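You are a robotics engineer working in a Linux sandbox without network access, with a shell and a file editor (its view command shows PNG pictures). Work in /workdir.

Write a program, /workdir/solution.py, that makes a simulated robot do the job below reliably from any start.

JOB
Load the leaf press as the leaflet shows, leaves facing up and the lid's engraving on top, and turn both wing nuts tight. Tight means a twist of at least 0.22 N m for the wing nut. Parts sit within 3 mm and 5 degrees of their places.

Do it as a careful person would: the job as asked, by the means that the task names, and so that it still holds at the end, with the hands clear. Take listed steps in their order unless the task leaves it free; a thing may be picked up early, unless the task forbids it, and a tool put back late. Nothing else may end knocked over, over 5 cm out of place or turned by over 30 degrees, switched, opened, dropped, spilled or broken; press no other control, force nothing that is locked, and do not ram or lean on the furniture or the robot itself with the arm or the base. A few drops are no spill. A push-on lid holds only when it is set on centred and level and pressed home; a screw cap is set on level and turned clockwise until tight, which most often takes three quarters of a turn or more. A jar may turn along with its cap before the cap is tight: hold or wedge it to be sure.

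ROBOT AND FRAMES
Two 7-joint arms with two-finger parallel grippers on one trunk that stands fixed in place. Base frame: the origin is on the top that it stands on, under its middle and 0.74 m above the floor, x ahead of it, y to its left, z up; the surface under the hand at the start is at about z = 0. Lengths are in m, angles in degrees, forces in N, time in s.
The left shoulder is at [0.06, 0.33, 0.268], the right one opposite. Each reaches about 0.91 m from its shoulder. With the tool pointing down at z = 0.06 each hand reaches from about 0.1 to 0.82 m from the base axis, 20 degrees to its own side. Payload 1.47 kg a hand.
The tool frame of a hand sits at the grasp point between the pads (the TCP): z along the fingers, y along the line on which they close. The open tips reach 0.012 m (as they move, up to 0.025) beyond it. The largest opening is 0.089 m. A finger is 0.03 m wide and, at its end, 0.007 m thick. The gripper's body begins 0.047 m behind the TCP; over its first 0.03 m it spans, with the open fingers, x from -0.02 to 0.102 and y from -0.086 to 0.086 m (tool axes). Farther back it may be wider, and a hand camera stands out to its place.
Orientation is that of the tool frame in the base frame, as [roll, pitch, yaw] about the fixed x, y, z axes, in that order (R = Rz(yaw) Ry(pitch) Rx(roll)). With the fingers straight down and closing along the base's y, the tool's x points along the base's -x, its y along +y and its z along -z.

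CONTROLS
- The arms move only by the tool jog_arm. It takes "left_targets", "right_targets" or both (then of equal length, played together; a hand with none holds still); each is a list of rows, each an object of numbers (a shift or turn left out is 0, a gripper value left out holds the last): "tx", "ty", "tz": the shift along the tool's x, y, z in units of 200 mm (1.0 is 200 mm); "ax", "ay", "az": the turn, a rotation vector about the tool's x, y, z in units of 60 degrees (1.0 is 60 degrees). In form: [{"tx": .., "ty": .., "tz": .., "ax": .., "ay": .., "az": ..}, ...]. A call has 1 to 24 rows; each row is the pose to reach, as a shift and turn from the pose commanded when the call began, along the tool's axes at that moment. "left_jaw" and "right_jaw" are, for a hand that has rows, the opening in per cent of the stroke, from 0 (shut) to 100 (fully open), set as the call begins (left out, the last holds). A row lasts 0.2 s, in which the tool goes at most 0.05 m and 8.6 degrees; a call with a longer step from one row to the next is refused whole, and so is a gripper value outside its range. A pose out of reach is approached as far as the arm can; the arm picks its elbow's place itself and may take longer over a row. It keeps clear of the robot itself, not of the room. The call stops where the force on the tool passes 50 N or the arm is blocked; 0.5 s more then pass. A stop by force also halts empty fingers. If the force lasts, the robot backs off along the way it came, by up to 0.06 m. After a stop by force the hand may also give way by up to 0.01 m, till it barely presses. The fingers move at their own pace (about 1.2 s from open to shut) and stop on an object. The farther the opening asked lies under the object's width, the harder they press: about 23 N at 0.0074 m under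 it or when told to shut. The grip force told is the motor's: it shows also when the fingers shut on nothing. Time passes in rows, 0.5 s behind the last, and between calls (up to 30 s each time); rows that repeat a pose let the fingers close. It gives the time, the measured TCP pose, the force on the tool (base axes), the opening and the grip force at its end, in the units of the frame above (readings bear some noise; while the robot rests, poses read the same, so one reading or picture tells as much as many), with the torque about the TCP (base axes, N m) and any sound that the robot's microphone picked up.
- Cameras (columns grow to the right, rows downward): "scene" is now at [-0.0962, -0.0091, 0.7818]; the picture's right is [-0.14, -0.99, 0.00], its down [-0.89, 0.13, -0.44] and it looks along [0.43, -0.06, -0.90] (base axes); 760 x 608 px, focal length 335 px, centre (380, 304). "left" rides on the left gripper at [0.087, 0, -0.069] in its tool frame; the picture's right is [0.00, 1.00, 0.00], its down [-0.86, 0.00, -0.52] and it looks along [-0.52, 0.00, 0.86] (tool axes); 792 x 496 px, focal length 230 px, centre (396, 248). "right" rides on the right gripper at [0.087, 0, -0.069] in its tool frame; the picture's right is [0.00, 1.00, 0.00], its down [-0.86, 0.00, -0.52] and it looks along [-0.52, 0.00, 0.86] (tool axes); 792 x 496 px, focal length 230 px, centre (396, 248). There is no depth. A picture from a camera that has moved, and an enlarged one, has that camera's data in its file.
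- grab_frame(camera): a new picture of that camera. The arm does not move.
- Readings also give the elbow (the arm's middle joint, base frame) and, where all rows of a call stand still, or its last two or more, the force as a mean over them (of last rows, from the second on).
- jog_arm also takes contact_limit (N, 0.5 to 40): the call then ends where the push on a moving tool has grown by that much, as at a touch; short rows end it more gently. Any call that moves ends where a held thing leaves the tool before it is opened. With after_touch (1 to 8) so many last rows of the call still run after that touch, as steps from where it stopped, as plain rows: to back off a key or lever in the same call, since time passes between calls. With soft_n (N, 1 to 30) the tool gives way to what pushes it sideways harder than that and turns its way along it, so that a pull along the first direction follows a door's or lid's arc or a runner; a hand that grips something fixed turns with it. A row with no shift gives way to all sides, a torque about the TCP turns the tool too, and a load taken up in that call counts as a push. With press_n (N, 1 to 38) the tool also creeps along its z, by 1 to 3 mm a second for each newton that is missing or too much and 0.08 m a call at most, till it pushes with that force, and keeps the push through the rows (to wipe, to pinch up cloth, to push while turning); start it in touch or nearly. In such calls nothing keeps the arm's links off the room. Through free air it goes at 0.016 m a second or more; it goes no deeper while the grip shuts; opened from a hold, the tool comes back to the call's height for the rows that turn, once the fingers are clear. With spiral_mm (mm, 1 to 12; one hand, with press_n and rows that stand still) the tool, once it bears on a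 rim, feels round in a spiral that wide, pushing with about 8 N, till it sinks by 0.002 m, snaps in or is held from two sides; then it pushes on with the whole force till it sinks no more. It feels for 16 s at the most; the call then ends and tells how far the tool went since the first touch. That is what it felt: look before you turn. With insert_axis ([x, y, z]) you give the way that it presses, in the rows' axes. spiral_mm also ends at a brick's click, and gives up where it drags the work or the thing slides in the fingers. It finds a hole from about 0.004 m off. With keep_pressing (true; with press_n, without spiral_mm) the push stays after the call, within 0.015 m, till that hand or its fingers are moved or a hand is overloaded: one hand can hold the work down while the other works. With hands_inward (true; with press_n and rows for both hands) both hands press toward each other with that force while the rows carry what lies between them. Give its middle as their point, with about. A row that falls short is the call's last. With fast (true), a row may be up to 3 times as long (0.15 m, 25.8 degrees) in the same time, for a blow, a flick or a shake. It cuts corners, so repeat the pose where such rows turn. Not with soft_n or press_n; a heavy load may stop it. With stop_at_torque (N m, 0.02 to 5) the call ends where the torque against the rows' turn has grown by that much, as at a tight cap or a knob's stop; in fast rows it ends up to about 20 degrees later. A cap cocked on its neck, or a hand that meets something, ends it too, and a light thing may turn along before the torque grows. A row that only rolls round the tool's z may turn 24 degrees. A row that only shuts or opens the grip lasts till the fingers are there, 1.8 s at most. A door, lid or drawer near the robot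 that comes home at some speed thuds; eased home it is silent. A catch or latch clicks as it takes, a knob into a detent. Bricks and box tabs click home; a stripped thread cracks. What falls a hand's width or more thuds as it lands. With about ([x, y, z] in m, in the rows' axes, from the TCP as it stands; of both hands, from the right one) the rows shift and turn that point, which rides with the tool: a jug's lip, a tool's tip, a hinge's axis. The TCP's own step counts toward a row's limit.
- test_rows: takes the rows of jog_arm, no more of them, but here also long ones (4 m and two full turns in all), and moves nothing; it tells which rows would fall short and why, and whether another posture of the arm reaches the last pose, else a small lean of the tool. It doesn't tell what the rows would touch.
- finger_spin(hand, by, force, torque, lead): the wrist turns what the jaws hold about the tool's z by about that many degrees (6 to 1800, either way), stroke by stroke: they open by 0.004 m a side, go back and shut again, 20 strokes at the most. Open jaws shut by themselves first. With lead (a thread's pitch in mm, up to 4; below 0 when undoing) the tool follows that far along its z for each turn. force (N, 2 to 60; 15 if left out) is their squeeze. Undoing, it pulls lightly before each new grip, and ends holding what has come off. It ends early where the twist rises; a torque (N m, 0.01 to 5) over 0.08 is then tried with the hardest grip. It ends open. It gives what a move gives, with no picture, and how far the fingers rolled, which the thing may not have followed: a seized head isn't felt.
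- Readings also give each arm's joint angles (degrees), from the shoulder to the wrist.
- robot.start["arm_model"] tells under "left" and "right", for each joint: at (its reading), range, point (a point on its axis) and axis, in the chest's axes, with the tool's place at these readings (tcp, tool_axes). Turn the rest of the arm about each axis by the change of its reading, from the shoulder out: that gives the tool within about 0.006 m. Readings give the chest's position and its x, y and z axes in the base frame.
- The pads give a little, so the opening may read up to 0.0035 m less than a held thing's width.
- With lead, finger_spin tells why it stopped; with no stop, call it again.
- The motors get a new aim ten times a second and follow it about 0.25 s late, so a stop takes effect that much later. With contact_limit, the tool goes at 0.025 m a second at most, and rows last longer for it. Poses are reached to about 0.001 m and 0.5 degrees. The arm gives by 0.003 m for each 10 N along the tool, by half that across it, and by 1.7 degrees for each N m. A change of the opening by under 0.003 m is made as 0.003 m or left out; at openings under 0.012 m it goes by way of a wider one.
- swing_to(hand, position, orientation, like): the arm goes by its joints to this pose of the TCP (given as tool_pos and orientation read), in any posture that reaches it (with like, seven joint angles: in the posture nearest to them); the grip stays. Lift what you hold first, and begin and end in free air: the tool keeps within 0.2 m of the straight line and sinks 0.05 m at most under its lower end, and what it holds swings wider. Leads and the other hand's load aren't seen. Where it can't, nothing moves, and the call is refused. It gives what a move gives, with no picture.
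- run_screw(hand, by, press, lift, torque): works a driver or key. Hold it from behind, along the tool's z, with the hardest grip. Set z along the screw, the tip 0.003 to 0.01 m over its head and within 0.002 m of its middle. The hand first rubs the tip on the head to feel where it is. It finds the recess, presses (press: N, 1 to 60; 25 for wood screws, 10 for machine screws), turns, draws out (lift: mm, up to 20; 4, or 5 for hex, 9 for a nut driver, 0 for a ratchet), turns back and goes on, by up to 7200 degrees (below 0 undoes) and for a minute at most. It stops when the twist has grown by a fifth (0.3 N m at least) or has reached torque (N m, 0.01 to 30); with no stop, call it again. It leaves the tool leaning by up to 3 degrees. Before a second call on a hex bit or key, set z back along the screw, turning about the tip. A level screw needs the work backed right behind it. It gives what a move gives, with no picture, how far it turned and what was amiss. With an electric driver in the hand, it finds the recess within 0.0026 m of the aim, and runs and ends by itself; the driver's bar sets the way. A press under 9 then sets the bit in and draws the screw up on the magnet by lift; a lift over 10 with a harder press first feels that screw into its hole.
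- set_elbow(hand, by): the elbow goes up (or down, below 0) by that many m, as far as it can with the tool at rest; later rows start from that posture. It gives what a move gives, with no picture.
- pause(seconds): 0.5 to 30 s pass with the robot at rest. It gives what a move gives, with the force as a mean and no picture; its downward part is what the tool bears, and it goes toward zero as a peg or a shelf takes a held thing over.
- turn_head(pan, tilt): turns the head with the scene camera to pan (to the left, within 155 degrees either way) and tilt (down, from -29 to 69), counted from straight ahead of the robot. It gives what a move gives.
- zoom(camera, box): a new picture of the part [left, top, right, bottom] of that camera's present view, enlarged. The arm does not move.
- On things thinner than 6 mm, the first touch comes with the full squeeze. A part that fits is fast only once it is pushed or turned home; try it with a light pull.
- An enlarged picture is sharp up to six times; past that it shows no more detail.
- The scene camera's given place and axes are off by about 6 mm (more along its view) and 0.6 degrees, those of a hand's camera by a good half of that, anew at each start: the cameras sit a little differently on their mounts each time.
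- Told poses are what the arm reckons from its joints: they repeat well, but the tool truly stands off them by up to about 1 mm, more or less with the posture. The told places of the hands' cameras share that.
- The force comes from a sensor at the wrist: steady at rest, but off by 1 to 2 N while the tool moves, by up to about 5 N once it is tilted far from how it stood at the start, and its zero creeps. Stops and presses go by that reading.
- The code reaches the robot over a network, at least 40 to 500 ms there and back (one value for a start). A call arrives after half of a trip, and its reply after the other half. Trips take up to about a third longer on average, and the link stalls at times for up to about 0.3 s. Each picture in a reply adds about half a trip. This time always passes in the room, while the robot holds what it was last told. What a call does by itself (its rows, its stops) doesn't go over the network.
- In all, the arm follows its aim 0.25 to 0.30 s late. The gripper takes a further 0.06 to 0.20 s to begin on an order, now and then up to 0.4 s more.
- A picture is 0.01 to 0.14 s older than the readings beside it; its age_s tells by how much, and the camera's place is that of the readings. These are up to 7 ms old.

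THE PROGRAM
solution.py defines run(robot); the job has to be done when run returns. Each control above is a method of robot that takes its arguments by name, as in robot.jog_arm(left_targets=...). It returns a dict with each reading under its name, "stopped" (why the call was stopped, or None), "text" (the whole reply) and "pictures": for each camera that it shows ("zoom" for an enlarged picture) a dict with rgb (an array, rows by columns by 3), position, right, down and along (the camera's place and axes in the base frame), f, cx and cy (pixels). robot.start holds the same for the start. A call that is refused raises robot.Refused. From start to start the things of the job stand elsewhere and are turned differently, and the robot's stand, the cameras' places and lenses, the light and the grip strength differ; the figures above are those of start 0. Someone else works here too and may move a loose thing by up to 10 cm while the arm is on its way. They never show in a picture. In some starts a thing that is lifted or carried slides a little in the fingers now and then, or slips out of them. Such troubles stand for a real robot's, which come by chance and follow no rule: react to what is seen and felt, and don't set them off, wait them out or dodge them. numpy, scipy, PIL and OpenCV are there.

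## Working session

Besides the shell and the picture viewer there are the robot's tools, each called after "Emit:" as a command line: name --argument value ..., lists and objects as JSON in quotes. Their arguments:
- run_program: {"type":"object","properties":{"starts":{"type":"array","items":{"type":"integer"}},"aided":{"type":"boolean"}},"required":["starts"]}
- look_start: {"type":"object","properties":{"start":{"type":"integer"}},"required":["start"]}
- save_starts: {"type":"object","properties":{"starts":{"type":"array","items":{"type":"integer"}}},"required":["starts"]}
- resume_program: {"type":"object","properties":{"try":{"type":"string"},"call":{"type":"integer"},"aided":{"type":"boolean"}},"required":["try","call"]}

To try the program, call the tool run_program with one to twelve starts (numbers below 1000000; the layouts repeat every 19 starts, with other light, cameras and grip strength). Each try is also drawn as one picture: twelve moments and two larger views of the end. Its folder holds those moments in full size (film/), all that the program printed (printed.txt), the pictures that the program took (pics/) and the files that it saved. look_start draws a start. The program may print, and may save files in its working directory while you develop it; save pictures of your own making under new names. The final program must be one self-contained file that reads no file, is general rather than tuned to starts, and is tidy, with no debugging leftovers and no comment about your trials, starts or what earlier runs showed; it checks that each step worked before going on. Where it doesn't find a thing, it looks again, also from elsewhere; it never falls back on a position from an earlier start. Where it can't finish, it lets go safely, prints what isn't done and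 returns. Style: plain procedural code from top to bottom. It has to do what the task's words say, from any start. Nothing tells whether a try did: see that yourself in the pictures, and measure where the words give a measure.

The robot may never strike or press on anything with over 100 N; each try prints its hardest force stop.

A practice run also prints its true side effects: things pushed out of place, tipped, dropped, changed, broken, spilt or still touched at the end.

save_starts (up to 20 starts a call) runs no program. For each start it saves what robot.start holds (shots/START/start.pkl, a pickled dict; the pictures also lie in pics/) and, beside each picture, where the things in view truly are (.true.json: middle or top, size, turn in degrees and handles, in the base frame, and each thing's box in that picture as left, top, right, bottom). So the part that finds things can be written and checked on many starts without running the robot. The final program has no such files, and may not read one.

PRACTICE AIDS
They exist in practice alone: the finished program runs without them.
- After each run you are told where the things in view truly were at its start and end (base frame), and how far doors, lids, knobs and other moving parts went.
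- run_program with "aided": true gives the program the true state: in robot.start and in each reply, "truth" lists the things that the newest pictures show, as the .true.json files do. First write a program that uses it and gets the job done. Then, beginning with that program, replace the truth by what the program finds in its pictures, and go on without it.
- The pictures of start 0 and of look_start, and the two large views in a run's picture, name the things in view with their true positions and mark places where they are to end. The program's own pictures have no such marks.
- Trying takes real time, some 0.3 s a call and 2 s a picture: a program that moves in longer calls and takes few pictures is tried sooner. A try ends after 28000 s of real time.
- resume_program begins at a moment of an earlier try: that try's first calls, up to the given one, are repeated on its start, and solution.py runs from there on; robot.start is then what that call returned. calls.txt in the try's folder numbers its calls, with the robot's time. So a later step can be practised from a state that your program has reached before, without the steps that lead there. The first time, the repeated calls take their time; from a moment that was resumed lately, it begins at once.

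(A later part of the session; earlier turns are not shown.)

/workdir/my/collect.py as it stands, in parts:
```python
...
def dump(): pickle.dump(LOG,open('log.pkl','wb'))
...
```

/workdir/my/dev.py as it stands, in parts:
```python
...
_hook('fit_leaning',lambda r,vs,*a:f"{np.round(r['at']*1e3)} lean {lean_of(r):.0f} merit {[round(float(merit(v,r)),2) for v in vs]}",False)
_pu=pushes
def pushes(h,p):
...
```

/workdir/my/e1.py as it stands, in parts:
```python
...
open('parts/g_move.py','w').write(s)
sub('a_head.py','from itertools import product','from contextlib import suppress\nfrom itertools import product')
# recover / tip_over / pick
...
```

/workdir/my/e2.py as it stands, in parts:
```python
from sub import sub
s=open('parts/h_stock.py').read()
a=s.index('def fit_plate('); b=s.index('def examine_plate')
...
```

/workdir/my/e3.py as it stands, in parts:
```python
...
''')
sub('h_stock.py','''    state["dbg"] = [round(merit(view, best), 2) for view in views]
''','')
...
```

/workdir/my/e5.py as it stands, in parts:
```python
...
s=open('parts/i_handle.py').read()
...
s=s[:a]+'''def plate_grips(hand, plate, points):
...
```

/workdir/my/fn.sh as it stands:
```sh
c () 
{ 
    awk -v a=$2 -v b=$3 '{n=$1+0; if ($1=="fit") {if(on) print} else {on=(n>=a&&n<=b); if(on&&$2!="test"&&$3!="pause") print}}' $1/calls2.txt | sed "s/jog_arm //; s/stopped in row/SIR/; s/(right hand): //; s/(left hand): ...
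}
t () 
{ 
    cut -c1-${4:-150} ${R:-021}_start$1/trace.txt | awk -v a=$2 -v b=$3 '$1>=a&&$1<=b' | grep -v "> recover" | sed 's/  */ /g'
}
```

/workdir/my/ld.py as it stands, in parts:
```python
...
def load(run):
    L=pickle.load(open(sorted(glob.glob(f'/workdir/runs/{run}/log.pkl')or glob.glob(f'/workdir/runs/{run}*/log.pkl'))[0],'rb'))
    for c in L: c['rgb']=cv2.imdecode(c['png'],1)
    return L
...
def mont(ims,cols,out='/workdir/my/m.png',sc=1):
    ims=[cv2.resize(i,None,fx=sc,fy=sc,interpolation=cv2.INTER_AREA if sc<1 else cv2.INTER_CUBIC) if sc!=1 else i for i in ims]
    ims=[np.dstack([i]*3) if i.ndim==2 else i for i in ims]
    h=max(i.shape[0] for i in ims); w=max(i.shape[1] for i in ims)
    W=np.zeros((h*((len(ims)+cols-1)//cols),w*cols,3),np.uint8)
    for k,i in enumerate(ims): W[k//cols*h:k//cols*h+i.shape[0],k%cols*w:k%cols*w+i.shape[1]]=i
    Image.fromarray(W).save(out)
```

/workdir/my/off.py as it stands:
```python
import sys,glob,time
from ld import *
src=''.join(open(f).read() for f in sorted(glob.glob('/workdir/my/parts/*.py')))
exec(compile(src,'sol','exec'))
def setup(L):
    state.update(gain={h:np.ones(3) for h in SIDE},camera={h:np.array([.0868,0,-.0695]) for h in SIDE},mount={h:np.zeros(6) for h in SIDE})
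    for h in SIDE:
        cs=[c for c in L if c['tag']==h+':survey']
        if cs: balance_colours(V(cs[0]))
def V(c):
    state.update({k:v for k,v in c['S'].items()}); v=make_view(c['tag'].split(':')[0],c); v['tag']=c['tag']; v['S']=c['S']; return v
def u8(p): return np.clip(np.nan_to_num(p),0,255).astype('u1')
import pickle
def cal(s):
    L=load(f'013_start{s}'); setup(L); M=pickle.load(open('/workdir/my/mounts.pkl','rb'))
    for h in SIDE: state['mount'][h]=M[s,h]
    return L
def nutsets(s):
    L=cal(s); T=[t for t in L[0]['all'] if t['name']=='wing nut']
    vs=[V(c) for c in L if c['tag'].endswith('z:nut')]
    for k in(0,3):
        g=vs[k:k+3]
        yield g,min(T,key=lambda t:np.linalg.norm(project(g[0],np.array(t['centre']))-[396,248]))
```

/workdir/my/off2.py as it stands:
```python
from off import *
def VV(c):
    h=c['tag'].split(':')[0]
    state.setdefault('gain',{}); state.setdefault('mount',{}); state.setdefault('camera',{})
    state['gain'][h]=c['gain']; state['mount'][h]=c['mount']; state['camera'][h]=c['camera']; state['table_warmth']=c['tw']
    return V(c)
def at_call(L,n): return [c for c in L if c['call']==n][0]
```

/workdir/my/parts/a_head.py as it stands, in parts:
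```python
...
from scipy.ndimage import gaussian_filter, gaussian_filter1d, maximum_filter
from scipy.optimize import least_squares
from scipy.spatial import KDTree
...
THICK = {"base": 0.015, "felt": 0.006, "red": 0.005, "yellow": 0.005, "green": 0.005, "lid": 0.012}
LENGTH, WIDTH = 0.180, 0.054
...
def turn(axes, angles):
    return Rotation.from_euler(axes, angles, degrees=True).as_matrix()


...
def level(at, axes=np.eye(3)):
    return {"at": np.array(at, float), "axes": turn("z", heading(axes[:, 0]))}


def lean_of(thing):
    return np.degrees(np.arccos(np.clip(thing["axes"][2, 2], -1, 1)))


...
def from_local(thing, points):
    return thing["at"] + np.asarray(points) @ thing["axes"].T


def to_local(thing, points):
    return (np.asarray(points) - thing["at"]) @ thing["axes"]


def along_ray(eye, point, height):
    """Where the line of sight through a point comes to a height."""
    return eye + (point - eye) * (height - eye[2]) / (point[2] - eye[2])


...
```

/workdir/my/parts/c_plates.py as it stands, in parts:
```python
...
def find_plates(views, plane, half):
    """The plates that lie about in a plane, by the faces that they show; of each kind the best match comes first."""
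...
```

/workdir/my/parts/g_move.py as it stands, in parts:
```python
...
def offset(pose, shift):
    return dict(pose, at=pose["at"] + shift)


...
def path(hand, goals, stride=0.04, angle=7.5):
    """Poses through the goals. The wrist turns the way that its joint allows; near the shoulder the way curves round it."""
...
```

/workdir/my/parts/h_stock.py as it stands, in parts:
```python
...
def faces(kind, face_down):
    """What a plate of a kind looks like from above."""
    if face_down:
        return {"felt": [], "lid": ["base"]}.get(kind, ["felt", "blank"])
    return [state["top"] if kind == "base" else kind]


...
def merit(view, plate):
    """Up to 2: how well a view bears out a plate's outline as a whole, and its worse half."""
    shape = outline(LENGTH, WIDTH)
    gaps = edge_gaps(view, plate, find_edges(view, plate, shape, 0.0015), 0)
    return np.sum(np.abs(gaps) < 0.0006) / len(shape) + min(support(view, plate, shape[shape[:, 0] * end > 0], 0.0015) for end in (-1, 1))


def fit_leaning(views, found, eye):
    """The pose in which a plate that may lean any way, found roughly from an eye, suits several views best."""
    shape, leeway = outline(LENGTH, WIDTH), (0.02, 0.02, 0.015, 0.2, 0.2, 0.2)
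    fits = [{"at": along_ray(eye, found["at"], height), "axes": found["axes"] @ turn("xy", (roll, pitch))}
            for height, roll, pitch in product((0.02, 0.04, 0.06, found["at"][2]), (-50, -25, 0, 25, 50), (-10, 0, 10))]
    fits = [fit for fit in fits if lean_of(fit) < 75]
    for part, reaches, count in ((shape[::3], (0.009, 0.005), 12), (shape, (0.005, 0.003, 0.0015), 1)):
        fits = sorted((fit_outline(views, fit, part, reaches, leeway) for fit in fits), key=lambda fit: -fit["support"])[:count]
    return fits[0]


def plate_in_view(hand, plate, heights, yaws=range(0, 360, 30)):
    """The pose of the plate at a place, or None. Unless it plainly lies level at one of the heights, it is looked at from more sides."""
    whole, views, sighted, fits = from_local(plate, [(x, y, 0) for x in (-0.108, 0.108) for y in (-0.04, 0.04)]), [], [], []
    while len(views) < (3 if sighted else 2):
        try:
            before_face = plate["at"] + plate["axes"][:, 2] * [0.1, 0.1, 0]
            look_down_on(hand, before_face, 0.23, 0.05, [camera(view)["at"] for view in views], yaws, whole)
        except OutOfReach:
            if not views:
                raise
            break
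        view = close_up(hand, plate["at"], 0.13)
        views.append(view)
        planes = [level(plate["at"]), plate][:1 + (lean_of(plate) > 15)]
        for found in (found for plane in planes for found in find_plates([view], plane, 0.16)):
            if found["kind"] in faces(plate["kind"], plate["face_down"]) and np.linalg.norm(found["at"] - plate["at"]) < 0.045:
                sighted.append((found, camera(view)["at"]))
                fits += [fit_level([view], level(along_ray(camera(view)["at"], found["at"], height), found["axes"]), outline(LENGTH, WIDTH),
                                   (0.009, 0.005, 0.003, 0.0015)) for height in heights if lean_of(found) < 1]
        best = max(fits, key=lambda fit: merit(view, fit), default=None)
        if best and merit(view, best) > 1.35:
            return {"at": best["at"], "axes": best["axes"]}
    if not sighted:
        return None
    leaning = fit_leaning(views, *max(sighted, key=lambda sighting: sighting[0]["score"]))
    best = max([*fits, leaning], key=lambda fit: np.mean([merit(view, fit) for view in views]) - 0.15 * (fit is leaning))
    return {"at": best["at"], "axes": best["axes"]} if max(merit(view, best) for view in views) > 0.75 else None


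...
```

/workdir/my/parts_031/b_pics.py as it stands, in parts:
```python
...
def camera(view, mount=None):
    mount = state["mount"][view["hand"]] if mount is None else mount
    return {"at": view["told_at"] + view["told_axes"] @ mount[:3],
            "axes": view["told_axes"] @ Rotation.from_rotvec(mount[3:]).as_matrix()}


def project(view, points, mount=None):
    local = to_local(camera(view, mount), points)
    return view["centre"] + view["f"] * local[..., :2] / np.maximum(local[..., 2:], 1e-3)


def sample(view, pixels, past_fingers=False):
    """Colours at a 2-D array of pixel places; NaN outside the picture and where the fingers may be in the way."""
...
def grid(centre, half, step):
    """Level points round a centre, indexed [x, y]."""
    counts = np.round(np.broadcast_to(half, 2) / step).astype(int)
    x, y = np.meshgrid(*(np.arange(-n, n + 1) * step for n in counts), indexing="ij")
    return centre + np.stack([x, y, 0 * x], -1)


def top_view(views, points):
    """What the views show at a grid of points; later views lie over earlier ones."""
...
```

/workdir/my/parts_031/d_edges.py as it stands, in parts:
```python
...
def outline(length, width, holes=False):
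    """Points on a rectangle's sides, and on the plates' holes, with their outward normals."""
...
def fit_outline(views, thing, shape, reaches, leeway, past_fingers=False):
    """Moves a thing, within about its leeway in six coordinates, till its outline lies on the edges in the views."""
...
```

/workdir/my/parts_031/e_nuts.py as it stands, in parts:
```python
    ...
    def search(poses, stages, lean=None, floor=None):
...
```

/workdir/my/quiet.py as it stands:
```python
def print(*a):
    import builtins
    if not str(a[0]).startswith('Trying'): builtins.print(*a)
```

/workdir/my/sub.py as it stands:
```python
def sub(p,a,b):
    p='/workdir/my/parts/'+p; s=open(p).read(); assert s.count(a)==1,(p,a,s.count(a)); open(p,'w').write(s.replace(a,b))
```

Emit:
resume_program --try "031_start53" --call 300 --aided true

```text
start 53: the program ran to its end; ended at 649 s after 114 calls; force stops 0; side effects: none; picture: runs/038_start53/film.png
truly, at the start (base frame, m): press base middle [0.376, -0.162, 0.041], turned -172.0 degrees; felt pad middle [0.437, 0.091, 0.024], turned -96.0 degrees; red leaf blotter middle [0.293, -0.32, 0.024], turned -96.0 degrees; yellow leaf blotter middle [0.242, 0.112, 0.024], turned -96.0 degrees; green leaf blotter middle [0.391, -0.331, 0.024], turned -96.0 degrees; felt pad middle [0.196, -0.309, 0.024], turned -96.0 degrees; press lid middle [0.34, 0.101, 0.027], turned -96.0 degrees; steel washer middle [0.225, -0.073, 0.02], turned -96.0 degrees; steel washer middle [0.219, -0.125, 0.02], turned -96.0 degrees; wing nut middle [0.375, -0.015, 0.016], turned -20.0 degrees; wing nut middle [0.365, -0.049, 0.016], turned 178.0 degrees; leaf press leaflet middle [0.62, -0.091, 0.133], turned -89.0 degrees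; teal project board middle [0.316, -0.109, 0.011], turned -96.0 degrees; letter n block middle [0.4, 0.268, 0.021], turned -84.0 degrees; letter y block middle [0.325, 0.268, 0.021], turned -84.0 degrees; letter o block middle [0.4, 0.33, 0.021], turned -95.0 degrees
truly, at the end (base frame, m): press base middle [0.297, -0.106, 0.041], turned -96.0 degrees; felt pad middle [0.437, 0.091, 0.024], turned -96.0 degrees; red leaf blotter middle [0.297, -0.105, 0.033], turned 84.0 degrees; yellow leaf blotter middle [0.242, 0.112, 0.024], turned -96.0 degrees; green leaf blotter middle [0.391, -0.331, 0.024], turned -96.0 degrees; felt pad middle [0.297, -0.106, 0.027], turned -96.0 degrees; press lid middle [0.34, 0.101, 0.027], turned -96.0 degrees; steel washer middle [0.225, -0.073, 0.02], turned -96.0 degrees; steel washer middle [0.219, -0.125, 0.02], turned -96.0 degrees; wing nut middle [0.373, -0.015, 0.016], turned -20.0 degrees; teal project board middle [0.316, -0.109, 0.011], turned -96.0 degrees; laundry tub middle [0.282, -0.87, 0.043], turned -90.0 degrees; leaf press leaflet middle [0.62, -0.091, 0.133], turned -89.0 degrees; letter y block middle [0.325, 0.268, 0.021], turned -84.0 degrees; letter h block middle [0.25, 0.268, 0.021], turned -95.0 degrees; letter n block middle [0.4, 0.268, 0.021], turned -84.0 degrees
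DONE
```

Emit:
resume_program --try "031_start54" --call 422 --aided true

```text
start 54: the program ran to its end; ended at 1034 s after 153 calls; force stops 0; side effects: none; picture: runs/039_start54/film.png
truly, at the start (base frame, m): press base middle [0.121, -0.133, 0.032], turned 85.0 degrees; felt pad middle [0.423, 0.137, 0.024], turned -90.0 degrees; red leaf blotter middle [0.325, -0.287, 0.024], turned -90.0 degrees; yellow leaf blotter middle [0.227, 0.137, 0.024], turned -90.0 degrees; green leaf blotter middle [0.423, -0.287, 0.024], turned -90.0 degrees; felt pad middle [0.227, -0.287, 0.024], turned -90.0 degrees; press lid middle [0.325, 0.137, 0.027], turned -90.0 degrees; steel washer middle [0.23, -0.049, 0.02], turned -90.0 degrees; steel washer middle [0.23, -0.101, 0.02], turned -90.0 degrees; wing nut middle [0.491, -0.195, 0.006], turned 70.0 degrees; wing nut middle [0.392, -0.108, 0.016], turned 24.0 degrees; leaf press leaflet middle [0.614, -0.075, 0.133], turned -90.0 degrees; teal project board middle [0.325, -0.075, 0.011], turned -90.0 degrees; letter n block middle [0.4, 0.268, 0.021], turned -84.0 degrees; letter y block middle [0.325, 0.268, 0.021], turned -84.0 degrees
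truly, at the end (base frame, m): press base middle [0.325, -0.073, 0.041], turned 90.0 degrees; felt pad middle [0.423, 0.137, 0.024], turned -90.0 degrees; red leaf blotter middle [0.326, -0.074, 0.033], turned -90.0 degrees; yellow leaf blotter middle [0.325, -0.074, 0.038], turned -90.0 degrees; green leaf blotter middle [0.316, -0.089, 0.065], turned -90.0 degrees; felt pad middle [0.326, -0.074, 0.027], turned -90.0 degrees; press lid middle [0.325, 0.137, 0.027], turned -90.0 degrees; steel washer middle [0.23, -0.049, 0.02], turned -90.0 degrees; steel washer middle [0.23, -0.101, 0.02], turned -90.0 degrees; wing nut middle [0.491, -0.195, 0.006], turned 70.0 degrees; wing nut middle [0.391, -0.109, 0.016], turned 24.0 degrees; teal project board middle [0.325, -0.075, 0.011], turned -90.0 degrees; leaf press leaflet middle [0.614, -0.075, 0.133], turned -90.0 degrees; iron chase middle [0.335, 0.46, 0.023], turned -90.0 degrees; green leaf block middle [0.325, 0.33, 0.021], turned -84.0 degrees; locking bar middle [0.207, 0.46, 0.023], turned 0.0 degrees
DEV CAP
```

```bash
cd /workdir/runs; . ../my/fn.sh; f(){ grep -v "find_bolt\|measure_held\|slip_over\|= examine . base"; }; R=036; t 39 0 9999 130| f | head -40; R=037; t 50 0 9999 130| f | head -40;  R=038; t 53 0 9999 130| f | head -30; R=039; t 54 0 9999 130| f | head -30
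```

```text
 240 468.7 > load_layer 2
 248 475.0 = sightings red [407, 22, 26]:0.24 [333, -189, 49]:0.22 [409, 5, 60]:0.21 [285, -198, 17]:0.19 [330, -190, 26]:0.16
 263 506.9 = fit_leaning [ 273. -198. 25.] lean 26 merit [2.0, 2.0, 2.0]
 263 506.9 = examine ? red [ 272.8 -198.4 25.2] yaw 90.4 lean 25.5 | err [-1.2 -0.4] yaw 0.4 tilt 154 z [0.009, 0.037]
 275 533.2 = fit_leaning [ 273. -198. 25.] lean 25 merit [2.0, 2.0, 2.0]
 275 533.2 = examine ? red [ 272.9 -198.2 25.4] yaw 90.5 lean 25.4 | err [-1.1 -0.2] yaw 0.5 tilt 154 z [0.009, 0.037]
 275 533.2 > slide_press base red
 275 533.2 = slide_press False
 275 533.2 > push_plate red
 275 533.2 = pushes right 14 {(0, 36, 0): 12.4, (0, -36, 0): 9.7}
 289 566.9 = examine ? red [ 267.7 -233.8 14. ] yaw 90.8 lean 0.0 | err [-0.3 -0.8] yaw -0.2 tilt 180 z [0.009, 0.014]
 290 566.9 > turn_over red right
 297 591.1 = pick r red [71.6 -0. 18.7] yaw -89 lean 0 o 0.054 g 21.1
 319 646.9 = put_plate [ 217. -374. 72.]
 380 681.6 = examine ? red [ 217.4 -405.7 26. ] yaw 90.1 lean 0.0 | err [ 0.4 -0.7] yaw 0.1 tilt 0 z [0.021, 0.026]
 398 723.5 = pick r red [ 0.6 -0. 15.2] yaw -270 lean 0 o 0.054 g 5.2
 420 760.9 END real 367 cpu 25
 367 673.9 > load_layer 3
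 375 680.5 = sightings yellow [434, 113, 26]:0.24 [434, 94, 60]:0.22 [308, -98, 24]:0.21 [320, -98, 22]:0.20
 388 705.6 = fit_leaning [312. -98. 29.] lean 36 merit [2.0, 1.9, 2.0]
 388 705.6 = examine ? yellow [311.6 -98.1 29.2] yaw 89.1 lean 36.2 | err [-1.4 -1.1] yaw 0.1 tilt 143 z [0.009, 0.045]
 400 727.2 = fit_leaning [311. -98. 29.] lean 37 merit [2.0, 1.97, 2.0]
 400 727.2 = examine ? yellow [311.5 -98.2 29.2] yaw 89.1 lean 36.7 | err [-1.5 -1.2] yaw 0.1 tilt 143 z [0.009, 0.045]
 400 727.2 > slide_press base yellow
 400 727.2 = slide_press False
 400 727.2 > push_plate yellow
 400 727.2 = pushes right 8 {(0, 12, 0): 16.0, (-1, -36, 0): 11.8}
 419 766.8 = fit_leaning [ 305. -141. 27.] lean 30 merit [1.97, 1.92, 2.0]
 419 766.8 = examine ? yellow [ 304.9 -140.8 26.9] yaw 88.8 lean 30.0 | err [-1.1 -0.8] yaw -0.2 tilt 150 z [0.009, 0.041]
 419 766.8 > slide_press base yellow
 425 783.2 = pick r base [-71.4 0. 10.6] yaw -91 lean 0 o 0.0539 g 7.2
 430 794.1 = slide_press True
 435 800.2 = examine ? yellow [ 302.1 -140.8 14. ] yaw 89.6 lean 0.0 | err [ 0.1 -1.8] yaw -0.4 tilt 180 z [0.009, 0.014]
 436 800.2 > turn_over yellow right
 444 818.0 = pick r yellow [-0.5 -0. 18.3] yaw -90 lean 0 o 0.0539 g 19.1
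 464 869.1 = put_plate [ 334. -270. 70.]
 471 883.5 = examine ? yellow [ 333. -312.5 26. ] yaw 89.4 lean 0.0 | err [ 0. -0.5] yaw -0.6 tilt 0 z [0.021, 0.026]
 485 905.0 = pick r yellow [-0.3 -0. 15.7] yaw -91 lean 0 o 0.0539 g 19.4
 506 936.3 END real 284 cpu 23
 303 461.5 > load_layer 2
 311 467.7 = sightings red [305, -193, 50]:0.34 [303, -195, 47]:0.31 [438, 91, 26]:0.24 [436, 71, 60]:0.21 [297, -107, 26]:0.11
 324 489.1 = fit_leaning [ 305. -192. 56.] lean 62 merit [2.0, 2.0, 1.92]
 324 489.1 = examine ? red [ 305.3 -192.3 56.4] yaw -95.9 lean 61.9 | err [ 2.3 -0.3] yaw 0.1 tilt 62 z [0.029, 0.081]
 338 514.3 = fit_leaning [ 305. -193. 56.] lean 62 merit [2.0, 2.0, 2.0]
 338 514.3 = examine ? red [ 305.3 -192.5 56.2] yaw 84.1 lean 62.0 | err [ 2.3 -0.5] yaw 0.1 tilt 62 z [0.029, 0.081]
 352 539.8 = fit_leaning [ 305. -193. 57.] lean 62 merit [2.0, 2.0, 0.84]
 352 539.8 = examine ? red [ 305.5 -192.8 57. ] yaw -95.9 lean 61.5 | err [ 2.5 -0.8] yaw 0.1 tilt 62 z [0.029, 0.081]
 352 539.8 > lay_flat red
 358 555.7 = pick r red [-39.8 0. 36. ] yaw -96 lean 29 o 0.0047 g 22.4
 368 578.0 = put_plate [ 240. -353. 71.]
 368 578.0 = lay_flat True
 376 596.3 = examine ? red [ 192.3 -308.2 26. ] yaw 85.8 lean 0.0 | err [-0.7 -0.2] yaw -0.2 tilt 0 z [0.021, 0.026]
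 390 614.9 = pick l red [ 0.9 0. 20. ] yaw 86 lean 24 o 0.054 g 17.4
 414 647.6 END real 156 cpu 21
 427 757.0 > load_layer 4
 435 764.0 = sightings green [424, 137, 26]:0.24 [424, 115, 60]:0.21 [347, -71, 26]:0.09
 443 781.8 !! examine the green isn't where it was
 453 795.9 = sightings green [311, -84, 63]:0.34 [422, 138, 26]:0.25 [422, 129, 60]:0.21 [345, -78, 26]:0.10 [309, -68, 45]:0.0
 469 831.0 = fit_leaning [315. -76. 60.] lean 51 merit [0.92, 0.39, 0.75]
 469 831.0 = examine ? green [315.2 -76.3 59.8] yaw -89.8 lean 50.6 | err [-0.8 12.7] yaw 0.2 tilt 63 z [0.04, 0.09]
 482 855.9 = fit_leaning [326. -74. 40.] lean 1 merit [0.3, 0.47, 0.43]
 482 855.9 !! examine the green isn't where it was
 484 866.5 > load_layer 4
 492 873.4 = sightings green [313, -86, 67]:0.74 [424, 137, 26]:0.24 [424, 115, 60]:0.21 [347, -71, 26]:0.09
 505 898.8 = fit_leaning [326. -73. 40.] lean 1 merit [0.88, 0.83, 0.47]
 505 898.8 = examine ? green [325.7 -73.5 39.6] yaw 90.2 lean 0.7 | err [ 9.7 15.5] yaw 0.2 tilt 63 z [0.04, 0.09]
 513 917.7 !! examine the green isn't where it was
 515 925.2 > load_layer 4
 523 932.1 = sightings green [313, -86, 67]:0.76 [424, 137, 26]:0.24 [424, 117, 60]:0.21 [346, -71, 26]:0.09
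 536 957.4 = fit_leaning [326. -74. 40.] lean 2 merit [0.96, 0.87, 0.7]
 536 957.4 = examine ? green [325.7 -73.5 40.1] yaw 90.2 lean 1.7 | err [ 9.7 15.5] yaw 0.2 tilt 63 z [0.04, 0.09]
 544 974.3 !! examine the green isn't where it was
 546 982.0 > load_layer 4
 554 988.9 = sightings green [313, -86, 67]:0.72 [424, 137, 26]:0.24 [424, 117, 60]:0.22 [346, -71, 26]:0.10
 567 1014.4 = fit_leaning [326. -74. 40.] lean 1 merit [0.95, 0.85, 0.56]
 567 1014.4 = examine ? green [325.6 -73.5 40. ] yaw 90.2 lean 1.0 | err [ 9.6 15.5] yaw 0.2 tilt 63 z [0.04, 0.09]
 575 1033.6 !! examine the green isn't where it was
 575 1033.6 DEV CAP
 575 1033.6 END real 280 cpu 51
```

```bash
cd /workdir/my; python - <<'E'
from off2 import *
L=load('039_start54')
cs=[c for c in L if 456<c['call']<=469 or 493<c['call']<=505]
ims=[]
for c in cs:
    v=VV(c); print(c['call'],c['tag'],np.round(camera(v)['at'],3)); ims.append(u8(v['rgb']))
mont(ims,3,sc=0.55)
E
```

```text
460 right:zoom [ 0.297 -0.034  0.288]
464 right:zoom [ 0.331 -0.115  0.288]
469 right:zoom [ 0.203 -0.081  0.287]
497 right:zoom [ 0.305 -0.089  0.291]
501 right:zoom [0.253 0.013 0.291]
505 right:zoom [ 0.177 -0.112  0.291]
```

View /workdir/my/m.png

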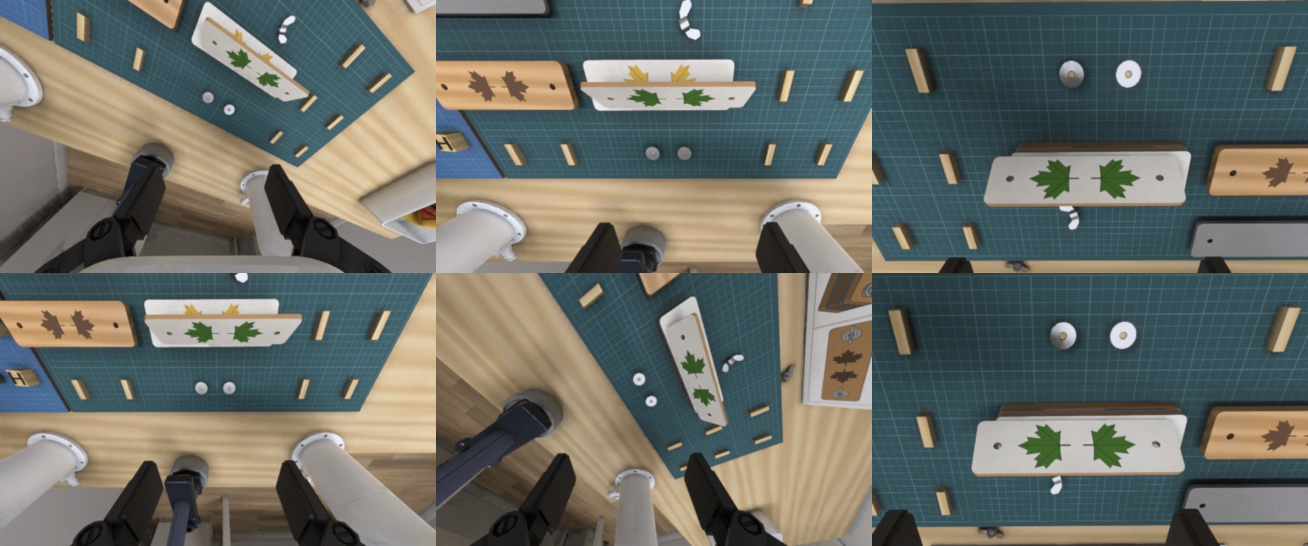

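```bash
cd /workdir/my; cat parts/d_edges.py; cat t42.py
```

```text
# ---------------------------------------------------------------- fitting outlines to edges

def outline(length, width, holes=False):
    """Points on a rectangle's sides, and on the plates' holes, with their outward normals."""
    rows = []
    for side in (1, -1):
        rows += [(x, side * width / 2, 0, 0, side, 0) for x in np.linspace(0.01 - length / 2, length / 2 - 0.01, 41)]
        rows += [(side * length / 2, y, 0, side, 0, 0) for y in np.linspace(0.009 - width / 2, width / 2 - 0.009, 15)]
        for angle in np.radians(range(0, 360, 20)) if holes else ():
            x, y = np.cos(angle), np.sin(angle)
            rows.append((side * BOLT_SPACING / 2 + 0.00375 * x, 0.00375 * y, 0, -x, -y, 0))
    return np.array(rows, float)


def find_edges(view, thing, shape, reach, mount=None, past_fingers=False):
    """Searches across each outline point for the place where the colour changes most."""
    points, normals = from_local(thing, shape[:, :3]), shape[:, 3:] @ thing["axes"].T
    tangents = np.cross(thing["axes"][:, 2], normals)
    offsets = np.linspace(-1.6 * reach, 1.6 * reach, 65)
    lines = points[:, None] + offsets[:, None] * normals[:, None]
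    colours = np.mean([sample(view, project(view, lines + shift * tangents[:, None], mount), past_fingers)
                       for shift in (-0.0006, 0, 0.0006)], 0)
    pixels, along, across = (project(view, points + 1e-4 * way, mount) for way in (0, tangents, normals))
    direction = (along - pixels)[:, ::-1] * [1, -1]
    direction /= np.linalg.norm(direction, axis=1, keepdims=True) + 1e-9
    scale = np.sum((across - pixels) * direction, 1) * 1e4
    spread = np.clip(max(0.0003, 0.7 / np.median(np.abs(scale))) / (offsets[1] - offsets[0]), 1.5, 6)
    change = np.linalg.norm(gaussian_filter1d(colours, spread, 1, order=1), axis=2)[:, 11:-11] * spread * 2.5
    good = np.isfinite(change).all(1)
    change = np.nan_to_num(change)
    best = change.argmax(1)
    good &= (best > 0) & (best < change.shape[1] - 1) & (change.max(1) > 12)
    before, peak, after = (change[good, best[good] + shift] for shift in (-1, 0, 1))
    found = offsets[11] + (best[good] + (after - before) / (4 * peak - 2 * before - 2 * after + 1e-9)) * (offsets[1] - offsets[0])
    side_shows = np.sum((camera(view, mount)["at"] - points) * normals, 1)[good] > 0
    return {"shape": shape[good], "weight": np.where(side_shows, 0.35, 1.0), "scale": scale[good], "direction": direction[good],
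            "pixels": project(view, points[good] + found[:, None] * normals[good], mount)}


def edge_gaps(view, thing, edges, bloom, mount=None):
    """How far, in metres, the outline lies outside the edges found. Bright things look wider by bloom."""
    pixels = project(view, from_local(thing, edges["shape"][:, :3]), mount)
    return np.sum((pixels - edges["pixels"]) * edges["direction"], 1) / edges["scale"] + bloom


def tempered(gaps, tolerance):
    return np.sign(gaps) * np.sqrt(np.log1p((gaps / tolerance) ** 2))


def fit_outline(views, thing, shape, reaches, leeway, past_fingers=False):
    """Moves a thing, within about its leeway in six coordinates, till its outline lies on the edges in the views."""
    leeway, step = np.r_[leeway, 0.0002], np.zeros(7)
    for reach in reaches:
        found = [find_edges(view, shifted(thing, step * leeway), shape, reach, None, past_fingers) for view in views]

        def gaps(step):
            moved = shifted(thing, step * leeway)
            return np.concatenate([edge_gaps(view, moved, edges, step[6] * leeway[6]) for view, edges in zip(views, found)])

        weight = np.concatenate([edges["weight"] for edges in found])
        step = least_squares(lambda step: np.r_[weight * tempered(gaps(step), reach / 8), step], step, diff_step=None).x
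    return dict(shifted(thing, step * leeway), support=np.sum(np.abs(gaps(step)) < reach / 3) / len(shape) / len(views))


def fit_level(views, thing, shape, reaches):
    return fit_outline(views, thing, shape, reaches, (0.01, 0.01, 1e-7, 1e-7, 1e-7, 0.1))


def support(view, plate, shape, reach):
    """The share of a plate's sides or of its ends, whichever is less, at which the view has an edge."""
    edges = find_edges(view, plate, shape, reach)
    on_ends = edges["shape"][np.abs(edge_gaps(view, plate, edges, 0)) < reach / 2, 3] != 0
    return min(np.sum(on_ends) / np.sum(shape[:, 3] != 0), np.sum(~on_ends) / np.sum(shape[:, 3] == 0))


def calibrate(views, plates):
    """Finds how a hand's camera truly sits on its mount from several views of plates at known heights."""
    hand, shape = views[0]["hand"], outline(LENGTH, WIDTH)
    leeway = np.r_[[0.008] * 3, [0.01] * 3, 0.0003, np.tile([0.02, 0.02, 0.1], len(plates))]
    step = np.zeros(len(leeway))

    def unpack(step):
        values = step * leeway
        moved = [shifted(plate, np.array([x, y, 0, 0, 0, yaw])) for plate, (x, y, yaw) in zip(plates, values[7:].reshape(-1, 3))]
        return values[:6], values[6], moved

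    stages = [(count, reach) for count in range(1, len(views) + 1) for reach in (0.014 if count < 4 else 0.008, 0.005)]
    for count, reach in stages + [(len(views), 0.003), (len(views), 0.002)]:
        mount, _, moved = unpack(step)
        found = [(view, index, find_edges(view, plate, shape, reach, mount)) for view in views[:count] for index, plate in enumerate(moved)]
        weight = np.concatenate([edges["weight"] for _, _, edges in found])

        def gaps(step):
            mount, bloom, moved = unpack(step)
            return np.concatenate([edge_gaps(view, moved[index], edges, bloom, mount) for view, index, edges in found])

        step = least_squares(lambda step: np.r_[weight * tempered(gaps(step), reach / 6), step], step, max_nfev=12).x
    state["mount"][hand] = unpack(step)[0]
    state["dbg"] = unpack(step), np.median(np.abs(gaps(step))), len(weight)
    return np.sum(np.abs(gaps(step)) < 0.0006) / len(shape) / len(plates) / len(views)


from off2 import *
import time
def go(run,calls,kind,name):
    L=load(run); cs=[[c for c in L if c['call']<=n][-1] for n in calls]; views=[VV(c) for c in cs]
    tr=min([t for c in cs for t in c['truth'] if name in t['name']],key=lambda t:-t['tilt']); P=np.array(tr['centre']); P[2]=0.027
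    print(run,tr,[np.round(camera(v)['at'],3) for v in views])
    S=[(f,camera(v)['at']) for v in views for f in find_plates([v],P,0.16) if f['kind']==kind and np.linalg.norm(f['at']-P)<0.045]
    t=time.time(); f=fit_leaning(views,*max(S,key=lambda s:s[0]['score']))
    print(len(S),np.round((f['at']-THICK[kind]/2*f['axes'][:,2]-tr['centre'])*1e3,1),round(lean_of(f),1),f['support'],[round(merit(v,f),2) for v in views],time.time()-t)
go('027_start36',[183,187],'red','red'); go('027_start36',[194,187],'red','red');go('027_start36',[194,183],'red','red'); go('027_start36',[194,201,183],'red','red')
go('027_start33',[150,157],'felt','felt')
```

```bash
cd /workdir/my; cat > t45.py <<'E'
from off2 import *
import re,time,pickle,os
NM={'felt':'felt','red':'red leaf','green':'green leaf','yellow':'yellow leaf','lid':'lid'}
def cases():
    if os.path.exists('lean_cases.pkl'): return pickle.load(open('lean_cases.pkl','rb'))
    out=[]
    for d in sorted(glob.glob('/workdir/runs/03[14-9]_*')):
        run=os.path.basename(d); T=open(d+'/trace.txt').read().split('\n'); L=load(run); seen=[]
        for i,l in enumerate(T):
            if '= fit_leaning' not in l: continue
            n=int(l.split()[0]); k=len(l.split('merit')[1].split(','))
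            m=re.search(r'examine \S (\w+)|the (\w+) isn',T[i+1])
            if not m or (m[1] or m[2])=='base': continue
            kind=m[1] or m[2]; cs=[c for c in L if c['call']<=n][-k:]
            ts=[t for c in cs for t in c['truth'] if NM[kind] in t['name']]
            if not ts: continue
            tr=max(ts,key=lambda t:t['tilt']); key=(kind,tr['tilt']//4)
            if seen.count(key)>=(4 if 45<tr['tilt']<90 else 1): continue
            seen.append(key); out.append((run,n,kind,cs,tr))
    pickle.dump(out,open('lean_cases.pkl','wb')); return out
def prep(case):
    run,n,kind,cs,tr=case; views=[VV(c) for c in cs]; P=np.array(tr['centre']); over=tr['tilt']>100 and kind!='felt'
    planes=[level(P)]
    if 45<tr['tilt']<90: planes+=[{'at':P,'axes':turn('z',tr['yaw'])@turn('x',s*60)} for s in(-1,1)]; planes=[planes[0],max(planes[1:],key=lambda p:sum(to_local(p,camera(v)['at'])[2] for v in views))]
    S=[(f,camera(v)['at']) for v in views for pl in planes for f in find_plates([v],pl,0.16) if f['kind'] in faces(kind,over) and np.linalg.norm(f['at']-P)<0.045]
    return views,S
def err(f,case):
    tr=case[4]; return np.linalg.norm((f['at']-THICK[case[2]]/2*f['axes'][:,2]-tr['centre']))*1e3, lean_of(f)-min(tr['tilt'],180-tr['tilt'])
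if __name__=='__main__':
    C=cases(); print(len(C)); PP=[prep(c) for c in C]; pickle.dump([s for v,s in PP],open('lean_S.pkl','wb'))
    for c,(views,S) in zip(C,PP):
        if not S: print(c[:3],c[4]['tilt'],'no sighting'); continue
        f=fit_leaning(views,*max(S,key=lambda s:s[0]['score'])); e=err(f,c)
        if e[0]>2.5 or abs(e[1])>4: print(c[:3],c[4]['tilt'],len(S),np.round(e,1),[round(float(merit(v,f)),2) for v in views])
E
time python t45.py
```

```text
54
('031_start38', 201, 'felt') 158 3 [3.3 0.9] [0.62, 0.86, 0.12]
('031_start38', 478, 'yellow') 44 2 [ 3.3 -1.1] [0.33, 0.08, 0.07]
('031_start38', 617, 'green') 49 3 [ 11.2 -22. ] [0.51, 0.29, 0.36]
('031_start38', 817, 'lid') 10 3 [2.9 0.3] [0.71, 0.99, 0.23]
('031_start39', 141, 'felt') 21 3 [ 5.6 -0.4] [0.61, 0.14, 0.1]
('031_start40', 260, 'felt') 19 3 [ 7.6 -0.4] [0.11, 0.29, 1.71]
('031_start40', 377, 'red') 6 3 [23.8  4.3] [0.01, 0.01, 0.02]
('031_start40', 486, 'yellow') 43 3 [ 9.8 -1.1] [0.05, 0.0, 0.0]
('031_start40', 535, 'yellow') 44 3 [12.1 -1.2] [0.05, 0.03, 0.03]
('031_start40', 627, 'yellow') 48 6 [15.8 -3.3] [0.17, 0.8, 0.5]
('031_start40', 647, 'yellow') 52 5 [18.3 -2.9] [0.39, 0.24, 0.01]
('031_start40', 670, 'yellow') 60 4 [12.9 -9. ] [0.18, 0.4, 0.77]
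('031_start40', 699, 'yellow') 60 5 [14.7  2.2] [0.84, 0.18, 0.05]
('031_start40', 720, 'yellow') 30 3 [ 3.5 -7.8] [0.16, 0.66, 0.69]
('031_start40', 741, 'yellow') 39 3 [22.2  1.8] [0.0, 0.02, 0.23]
('031_start40', 826, 'yellow') 24 3 [15.2 -6.3] [0.03, 0.79, 0.5]
('031_start40', 972, 'green') 15 3 [28.4  3.2] [0.07, 0.04, 0.01]
('031_start40', 1107, 'felt') 57 2 [  6.2 -35.4] [0.67, 0.71, 0.24]
('031_start40', 1120, 'felt') 57 2 [  4.8 -33.6] [0.84, 0.63, 0.14]
('031_start40', 1136, 'felt') 57 3 [ 58.3 -50.5] [0.01, 0.28, 0.12]
('031_start40', 1149, 'felt') 57 2 [ 43.7 -49.4] [0.01, 0.02, 0.04]
('031_start43', 134, 'felt') 17 3 [ 5.9 -1.7] [0.07, 0.0, 0.01]
('031_start43', 175, 'felt') 13 3 [9.8 6.6] [0.03, 0.04, 0.07]
('031_start43', 388, 'yellow') 17 3 [4.1 8.1] [0.58, 0.71, 0.57]
('031_start43', 508, 'green') 10 3 [ 4.5 16.7] [0.38, 0.73, 0.67]
('031_start43', 608, 'felt') 0 3 [12.1 13.7] [0.04, 0.03, 0.04]
('031_start46', 139, 'felt') 22 2 [28.9 10.3] [0.34, 0.54, 0.19]
('031_start46', 418, 'green') 14 3 [30.5  3.2] [0.06, 0.25, 0.07]
('031_start46', 695, 'lid') 65 1 [  6.2 -11.3] [0.27, 1.12, 0.57]
('031_start50', 264, 'red') 19 3 [8.4 1.9] [0.42, 0.85, 0.16]
('031_start52', 152, 'felt') 4 3 [19.7 36.1] [0.63, 0.57, 0.74]
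('031_start56', 196, 'felt') 159 3 [ 4.9 -6.2] [0.11, 0.71, 1.38]
('031_start56', 374, 'red') 3 3 [10.1 -0.1] [0.22, 0.12, 0.51]
('031_start56', 419, 'red') 30 3 [ 18.7 -12.1] [0.65, 0.4, 0.61]
('031_start56', 721, 'felt') 180 1 [16.7 27.7] [0.19, 0.36, 0.18]
('031_start56', 834, 'lid') 10 3 [ 3.8 13. ] [0.34, 0.4, 0.1]
('034_start52', 280, 'red') 157 4 [4.9 3.8] [0.38, 1.02, 0.15]
('034_start52', 313, 'red') 164 3 [ 5.2 -6.3] [0.04, 0.01, 0.12]
('035_start55', 167, 'felt') 64 5 [19.6 -9.2] [0.61, 0.07, 0.64]
('035_start55', 204, 'felt') 64 3 [ 33.  -28.1] [0.35, 0.52, 0.68]
('035_start55', 217, 'felt') 64 3 [ 33.2 -26.6] [0.76, 0.33, 0.38]
('036_start39', 263, 'red') 154 4 [8.6 2.9] [0.38, 1.75, 0.08]
('037_start50', 388, 'yellow') 143 1 [ 6.6 -5.3] [0.2, 0.07, 0.16]
('037_start50', 419, 'yellow') 150 3 [ 6.3 -5.1] [0.09, 0.03, 0.02]
('038_start53', 324, 'red') 62 5 [ 5.3 -4.9] [1.08, 1.45, 0.76]
('038_start53', 338, 'red') 62 5 [ 5.5 -4.9] [1.56, 1.52, 0.71]
('038_start53', 352, 'red') 62 5 [ 4.7 -5.2] [1.61, 1.46, 0.7]
('039_start54', 469, 'green') 63 6 [ 34.4 -61.4] [0.0, 0.03, 0.1]
('039_start54', 482, 'green') 63 5 [ 18.6 -32.6] [0.46, 0.72, 0.16]
('039_start54', 505, 'green') 63 6 [ 33.4 -62.3] [0.87, 0.84, 0.54]
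('039_start54', 536, 'green') 63 6 [ 33.  -61.3] [0.96, 0.87, 0.69]
real	4m27.485s
user	4m26.406s
sys	0m1.103s
```

```bash
cd /workdir/my; cat > t46.py <<'E'
from t45 import *
from multiprocessing import Pool
def face_picture(view,plate):
    p=top_view([view],from_local(plate,grid(np.zeros(3),(0.086,0.023),0.001)))
    return np.log(p+20)-np.nanmedian(np.log(p+20),(0,1))
def mismatch(views,plate):
    ps=np.array([face_picture(v,plate) for v in views])
    return np.nanmean(np.abs(ps-np.nanmean(ps,0)))
def allfits(views,S):
    shape, leeway = outline(LENGTH, WIDTH, True), (0.02, 0.02, 0.015, 0.2, 0.2, 0.2)
    found,eye=max(S,key=lambda s:s[0]['score'])
    fits = [{"at": along_ray(eye, found["at"], height), "axes": found["axes"] @ turn("xy", (roll, pitch))}
            for height, roll, pitch in product((0.02, 0.04, 0.06), (-50, -25, 0, 25, 50), (-10, 0, 10))]
    fits+=[offset(f,f['axes'][:,0]*a) for f,e in S for a in (-0.008,0,0.008)]
    fits=[f for f in fits if lean_of(f)<75]
    fits=[fit_outline(views, fit, shape[::3], (0.009, 0.005), leeway) for fit in fits]
    o=np.argsort([-f['support'] for f in fits])[:24]
    return [dict(fit_outline(views, fits[i], shape, (0.005, 0.003, 0.0015), leeway),rank=r) for r,i in enumerate(o)]
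def one(a):
    c,S=a
    if not S: return None
    views=[VV(x) for x in c[3]]
    return [(np.round(err(f,c),1).tolist(),f['rank'],round(f['support'],2),round(float(np.mean([merit(v,f) for v in views])),2),round(float(mismatch(views,f)),3)) for f in allfits(views,S)]
if __name__=='__main__':
    C=cases(); SS=pickle.load(open('lean_S.pkl','rb'))
    R=Pool(2).map(one,list(zip(C,SS))); pickle.dump(R,open('lean_R.pkl','wb'))
    for c,r in zip(C,R):
        if not r: print(c[:3],'none'); continue
        b=max(r,key=lambda x:x[2]); good=[x for x in r if x[0][0]<2.5 and abs(x[0][1])<4]
        if b not in good: print(c[:3],c[4]['tilt'],'best',b,'good',max(good,key=lambda x:x[2]) if good else None)
E
time OMP_NUM_THREADS=1 python t46.py 2>&1 | grep -v Warn
```

```text
('031_start38', 617, 'green') 49 best ([11.9, -15.6], 8, np.float64(0.52), 0.82, 0.056) good None
('031_start40', 1107, 'felt') 57 best ([34.4, -55.7], 0, np.float64(0.6), 0.83, 0.099) good None
('031_start40', 1120, 'felt') 57 best ([34.2, -56.6], 0, np.float64(0.59), 0.85, 0.09) good None
('031_start40', 1136, 'felt') 57 best ([31.5, -51.2], 0, np.float64(0.44), 0.59, 0.104) good ([2.0, -1.4], 21, np.float64(0.35), 0.61, 0.034)
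('031_start40', 1149, 'felt') 57 best ([34.1, -56.9], 0, np.float64(0.59), 0.91, 0.098) good None
('031_start56', 721, 'felt') 180 best ([34.1, 1.1], 11, np.float64(0.44), 0.59, 0.047) good None
('039_start54', 469, 'green') 63 best ([34.3, -61.5], 6, np.float64(0.56), 0.04, 0.151) good None
('039_start54', 482, 'green') 63 best ([3.1, -9.7], 7, np.float64(0.59), 0.16, 0.046) good None
('039_start54', 505, 'green') 63 best ([33.3, -62.4], 0, np.float64(0.59), 0.75, 0.164) good None
('039_start54', 536, 'green') 63 best ([33.0, -61.4], 0, np.float64(0.59), 0.88, 0.164) good None
real	2m0.734s
user	3m57.975s
sys	0m0.440s
```

```bash
cd /workdir/my; cat > t46.py <<'E'
from t45 import *
from multiprocessing import Pool
from scipy.optimize import minimize
FACE=grid(np.zeros(3),(0.087,0.0255),0.0015)
def mismatch(views,plate):
    """How much the views disagree on a plate's face, and how uneven its rim looks."""
    pictures=np.log(np.array([sample(view,project(view,from_local(plate,FACE))) for view in views])+20)
    pictures=np.nan_to_num(pictures-np.median(np.nan_to_num(pictures[:,::4,::4],nan=5),(1,2),keepdims=True))
    rim=(np.abs(FACE[...,0])>0.077)|(np.abs(FACE[...,1])>0.0215)
    return np.abs(pictures-pictures.mean(0)).mean()+np.abs(pictures[:,rim]).mean()
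def allfits(views,S):
    shape, leeway = outline(LENGTH, WIDTH), (0.02, 0.02, 0.015, 0.2, 0.2, 0.2)
    found,eye=max(S,key=lambda s:s[0]['score'])
    seeds = [{"at": along_ray(eye, found["at"], height), "axes": found["axes"] @ turn("xy", (roll, pitch))}
            for height, roll, pitch in product((0.02, 0.04, 0.06), (-50, -25, 0, 25, 50), (-10, 0, 10))]
    seeds=[f for f in seeds if lean_of(f)<75]+[f for f,e in S]
    fits=[fit_outline(views, fit, shape[::3], (0.009, 0.005), leeway) for fit in seeds]
    out=[dict(fit_outline(views, f, shape, (0.005, 0.003, 0.0015), leeway),rank='e') for f in sorted(fits,key=lambda f:-f['support'])[:12]]
    for f in sorted(seeds+fits,key=lambda f:mismatch(views,f))[:3]+[f for f,e in S if lean_of(f)>1]:
        sc=np.array([0.005]*3+[0.15,0.04,0.04])
        def mv(x): x=x*sc; return {'at':from_local(f,x[:3]),'axes':f['axes']@Rotation.from_rotvec(x[3:]).as_matrix()}
        x=minimize(lambda x:mismatch(views,mv(x))+0.0005*x@x,np.zeros(6),method='Nelder-Mead',options={'initial_simplex':np.r_[np.eye(6),-np.ones((1,6))*0.3],'xatol':0.05,'fatol':1e-3}).x
        out.append(dict(mv(x),rank='p',support=0))
        out.append(dict(fit_outline(views,mv(x),shape,(0.002,0.0015),leeway),rank='pe'))
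    return out
def one(a):
    c,S=a
    if not S: return None
    views=[VV(x) for x in c[3]]
    return [(np.round(err(f,c),1).tolist(),f['rank'],round(float(f['support']),2),round(float(np.mean([merit(v,f) for v in views])),2),round(float(mismatch(views,f)),3)) for f in allfits(views,S)]
if __name__=='__main__':
    C=cases(); SS=pickle.load(open('lean_S.pkl','rb'))
    R=Pool(2).map(one,list(zip(C,SS))); pickle.dump(R,open('lean_R.pkl','wb'))
    for c,r in zip(C,R):
        if not r: print(c[:3],'none'); continue
        b=max(r,key=lambda x:x[3]-8*x[4]); good=[x for x in r if x[0][0]<2.5 and abs(x[0][1])<4]
        if b not in good or b[3]<1: print(c[:3],c[4]['tilt'],'best',b,'good',max(good,key=lambda x:x[3]-8*x[4]) if good else None)
    print(np.round(np.percentile([max(r,key=lambda x:x[3]-8*x[4])[4] for r in R if r],[10,50,90,100]),3))
E
time OMP_NUM_THREADS=1 python t46.py 2>&1 | grep -v Warn
```

```text
('031_start38', 617, 'green') 49 best ([8.6, 11.8], 'pe', 0.47, 0.54, 0.249) good None
('031_start40', 1107, 'felt') 57 best ([27.3, 23.6], 'p', 0.0, 0.0, 0.05) good None
('031_start40', 1120, 'felt') 57 best ([42.5, 21.6], 'pe', 0.11, 0.09, 0.054) good None
('031_start40', 1136, 'felt') 57 best ([0.7, 0.8], 'pe', 0.33, 0.68, 0.094) good ([0.7, 0.8], 'pe', 0.33, 0.68, 0.094)
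('031_start40', 1149, 'felt') 57 best ([1.2, 2.0], 'pe', 0.26, 0.58, 0.086) good ([1.2, 2.0], 'pe', 0.26, 0.58, 0.086)
('031_start56', 721, 'felt') 180 best ([45.9, 0.7], 'pe', 0.44, 0.5, 0.432) good None
('039_start54', 536, 'green') 63 best ([0.7, 0.0], 'pe', 0.57, 0.86, 0.05) good ([0.7, 0.0], 'pe', 0.57, 0.86, 0.05)
[0.054 0.082 0.11  0.432]
real	1m35.355s
user	3m7.298s
sys	0m0.424s
```

```bash
cd /workdir/my; python - <<'E'
from sub import sub
s=open('parts/h_stock.py').read()
a=s.index('def fit_leaning'); b=s.index('def plate_in_view')
s=s[:a]+'''def mismatch(views, plate):
    """How much the views disagree about a plate's face, and how uneven its plain rim looks in them."""
    face = grid(np.zeros(3), (0.087, 0.0255), 0.0015)
    pictures = np.log([sample(view, project(view, from_local(plate, face))) + 20 for view in views])
    pictures = np.nan_to_num(pictures - np.median(np.nan_to_num(pictures[:, ::4, ::4], nan=5), (1, 2), keepdims=True))
    rim = np.any(np.abs(face[..., :2]) > (0.077, 0.0215), -1)
    return np.abs(pictures - pictures.mean(0)).mean() + np.abs(pictures[:, rim]).mean()


def fit_face(views, plate):
    """Moves a plate till the views agree about its face. This works where its edges are faint."""
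    def moved(step):
        return {"at": from_local(plate, 0.005 * step[:3]), "axes": plate["axes"] @ Rotation.from_rotvec(step[3:] * (0.15, 0.04, 0.04)).as_matrix()}

    return moved(minimize(lambda step: mismatch(views, moved(step)) + 0.0005 * step @ step, np.zeros(6), method="Nelder-Mead",
                          options={"initial_simplex": np.r_[np.eye(6), np.full((1, 6), -0.3)], "xatol": 0.05, "fatol": 0.001}).x)


def leaning_fits(views, sighted):
    """Poses that suit several views of a plate that may lean any way. It has been found roughly, each time from some eye."""
    shape, leeway = outline(LENGTH, WIDTH), (0.02, 0.02, 0.015, 0.2, 0.2, 0.2)
    found, eye = max(sighted, key=lambda sighting: sighting[0]["score"])
    seeds = [{"at": along_ray(eye, found["at"], height), "axes": found["axes"] @ turn("xy", (roll, pitch))}
             for height, roll, pitch in product((0.02, 0.04, 0.06), (-50, -25, 0, 25, 50), (-10, 0, 10))]
    seeds = [seed for seed in seeds if lean_of(seed) < 75] + [found for found, _ in sighted]
    rough = sorted((fit_outline(views, seed, shape[::3], (0.009, 0.005), leeway) for seed in seeds), key=lambda fit: -fit["support"])
    seeds = sorted(seeds + rough, key=lambda seed: mismatch(views, seed))[:3] + [found for found, _ in sighted if lean_of(found) > 1]
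    return ([fit_outline(views, fit, shape, (0.005, 0.003, 0.0015), leeway) for fit in rough[:12]]
            + [fit_outline(views, fit_face(views, seed), shape, (0.002, 0.0015), leeway) for seed in seeds])


'''+s[b:]
open('parts/h_stock.py','w').write(s)
sub('h_stock.py','''    if not sighted:
        return None
    leaning = fit_leaning(views, *max(sighted, key=lambda sighting: sighting[0]["score"]))
    best = max([*fits, leaning], key=lambda fit: np.mean([merit(view, fit) for view in views]) - 0.15 * (fit is leaning))
    return {"at": best["at"], "axes": best["axes"]} if max(merit(view, best) for view in views) > 0.75 else None
''','''    fits = [fit for fit in fits + (sighted and leaning_fits(views, sighted)) if max(merit(view, fit) for view in views) > 0.75]
    best = max(fits, default=None, key=lambda fit: np.mean([merit(view, fit) for view in views]) - 8 * mismatch(views, fit) + 0.15 * (lean_of(fit) < 0.01))
    return best and {"at": best["at"], "axes": best["axes"]}
''')
sub('a_head.py','import least_squares','import least_squares, minimize')
E
sed -i "/^_hook('fit_leaning'/d" dev.py; sed -i "s/^_pu=pushes/_hook('leaning_fits',lambda r,vs,*a:str(len(vs))+' views',False)\n_pu=pushes/" dev.py; cp -r parts parts_039; ./build.sh dev.py
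```

```text
2140 ../solution.py
```

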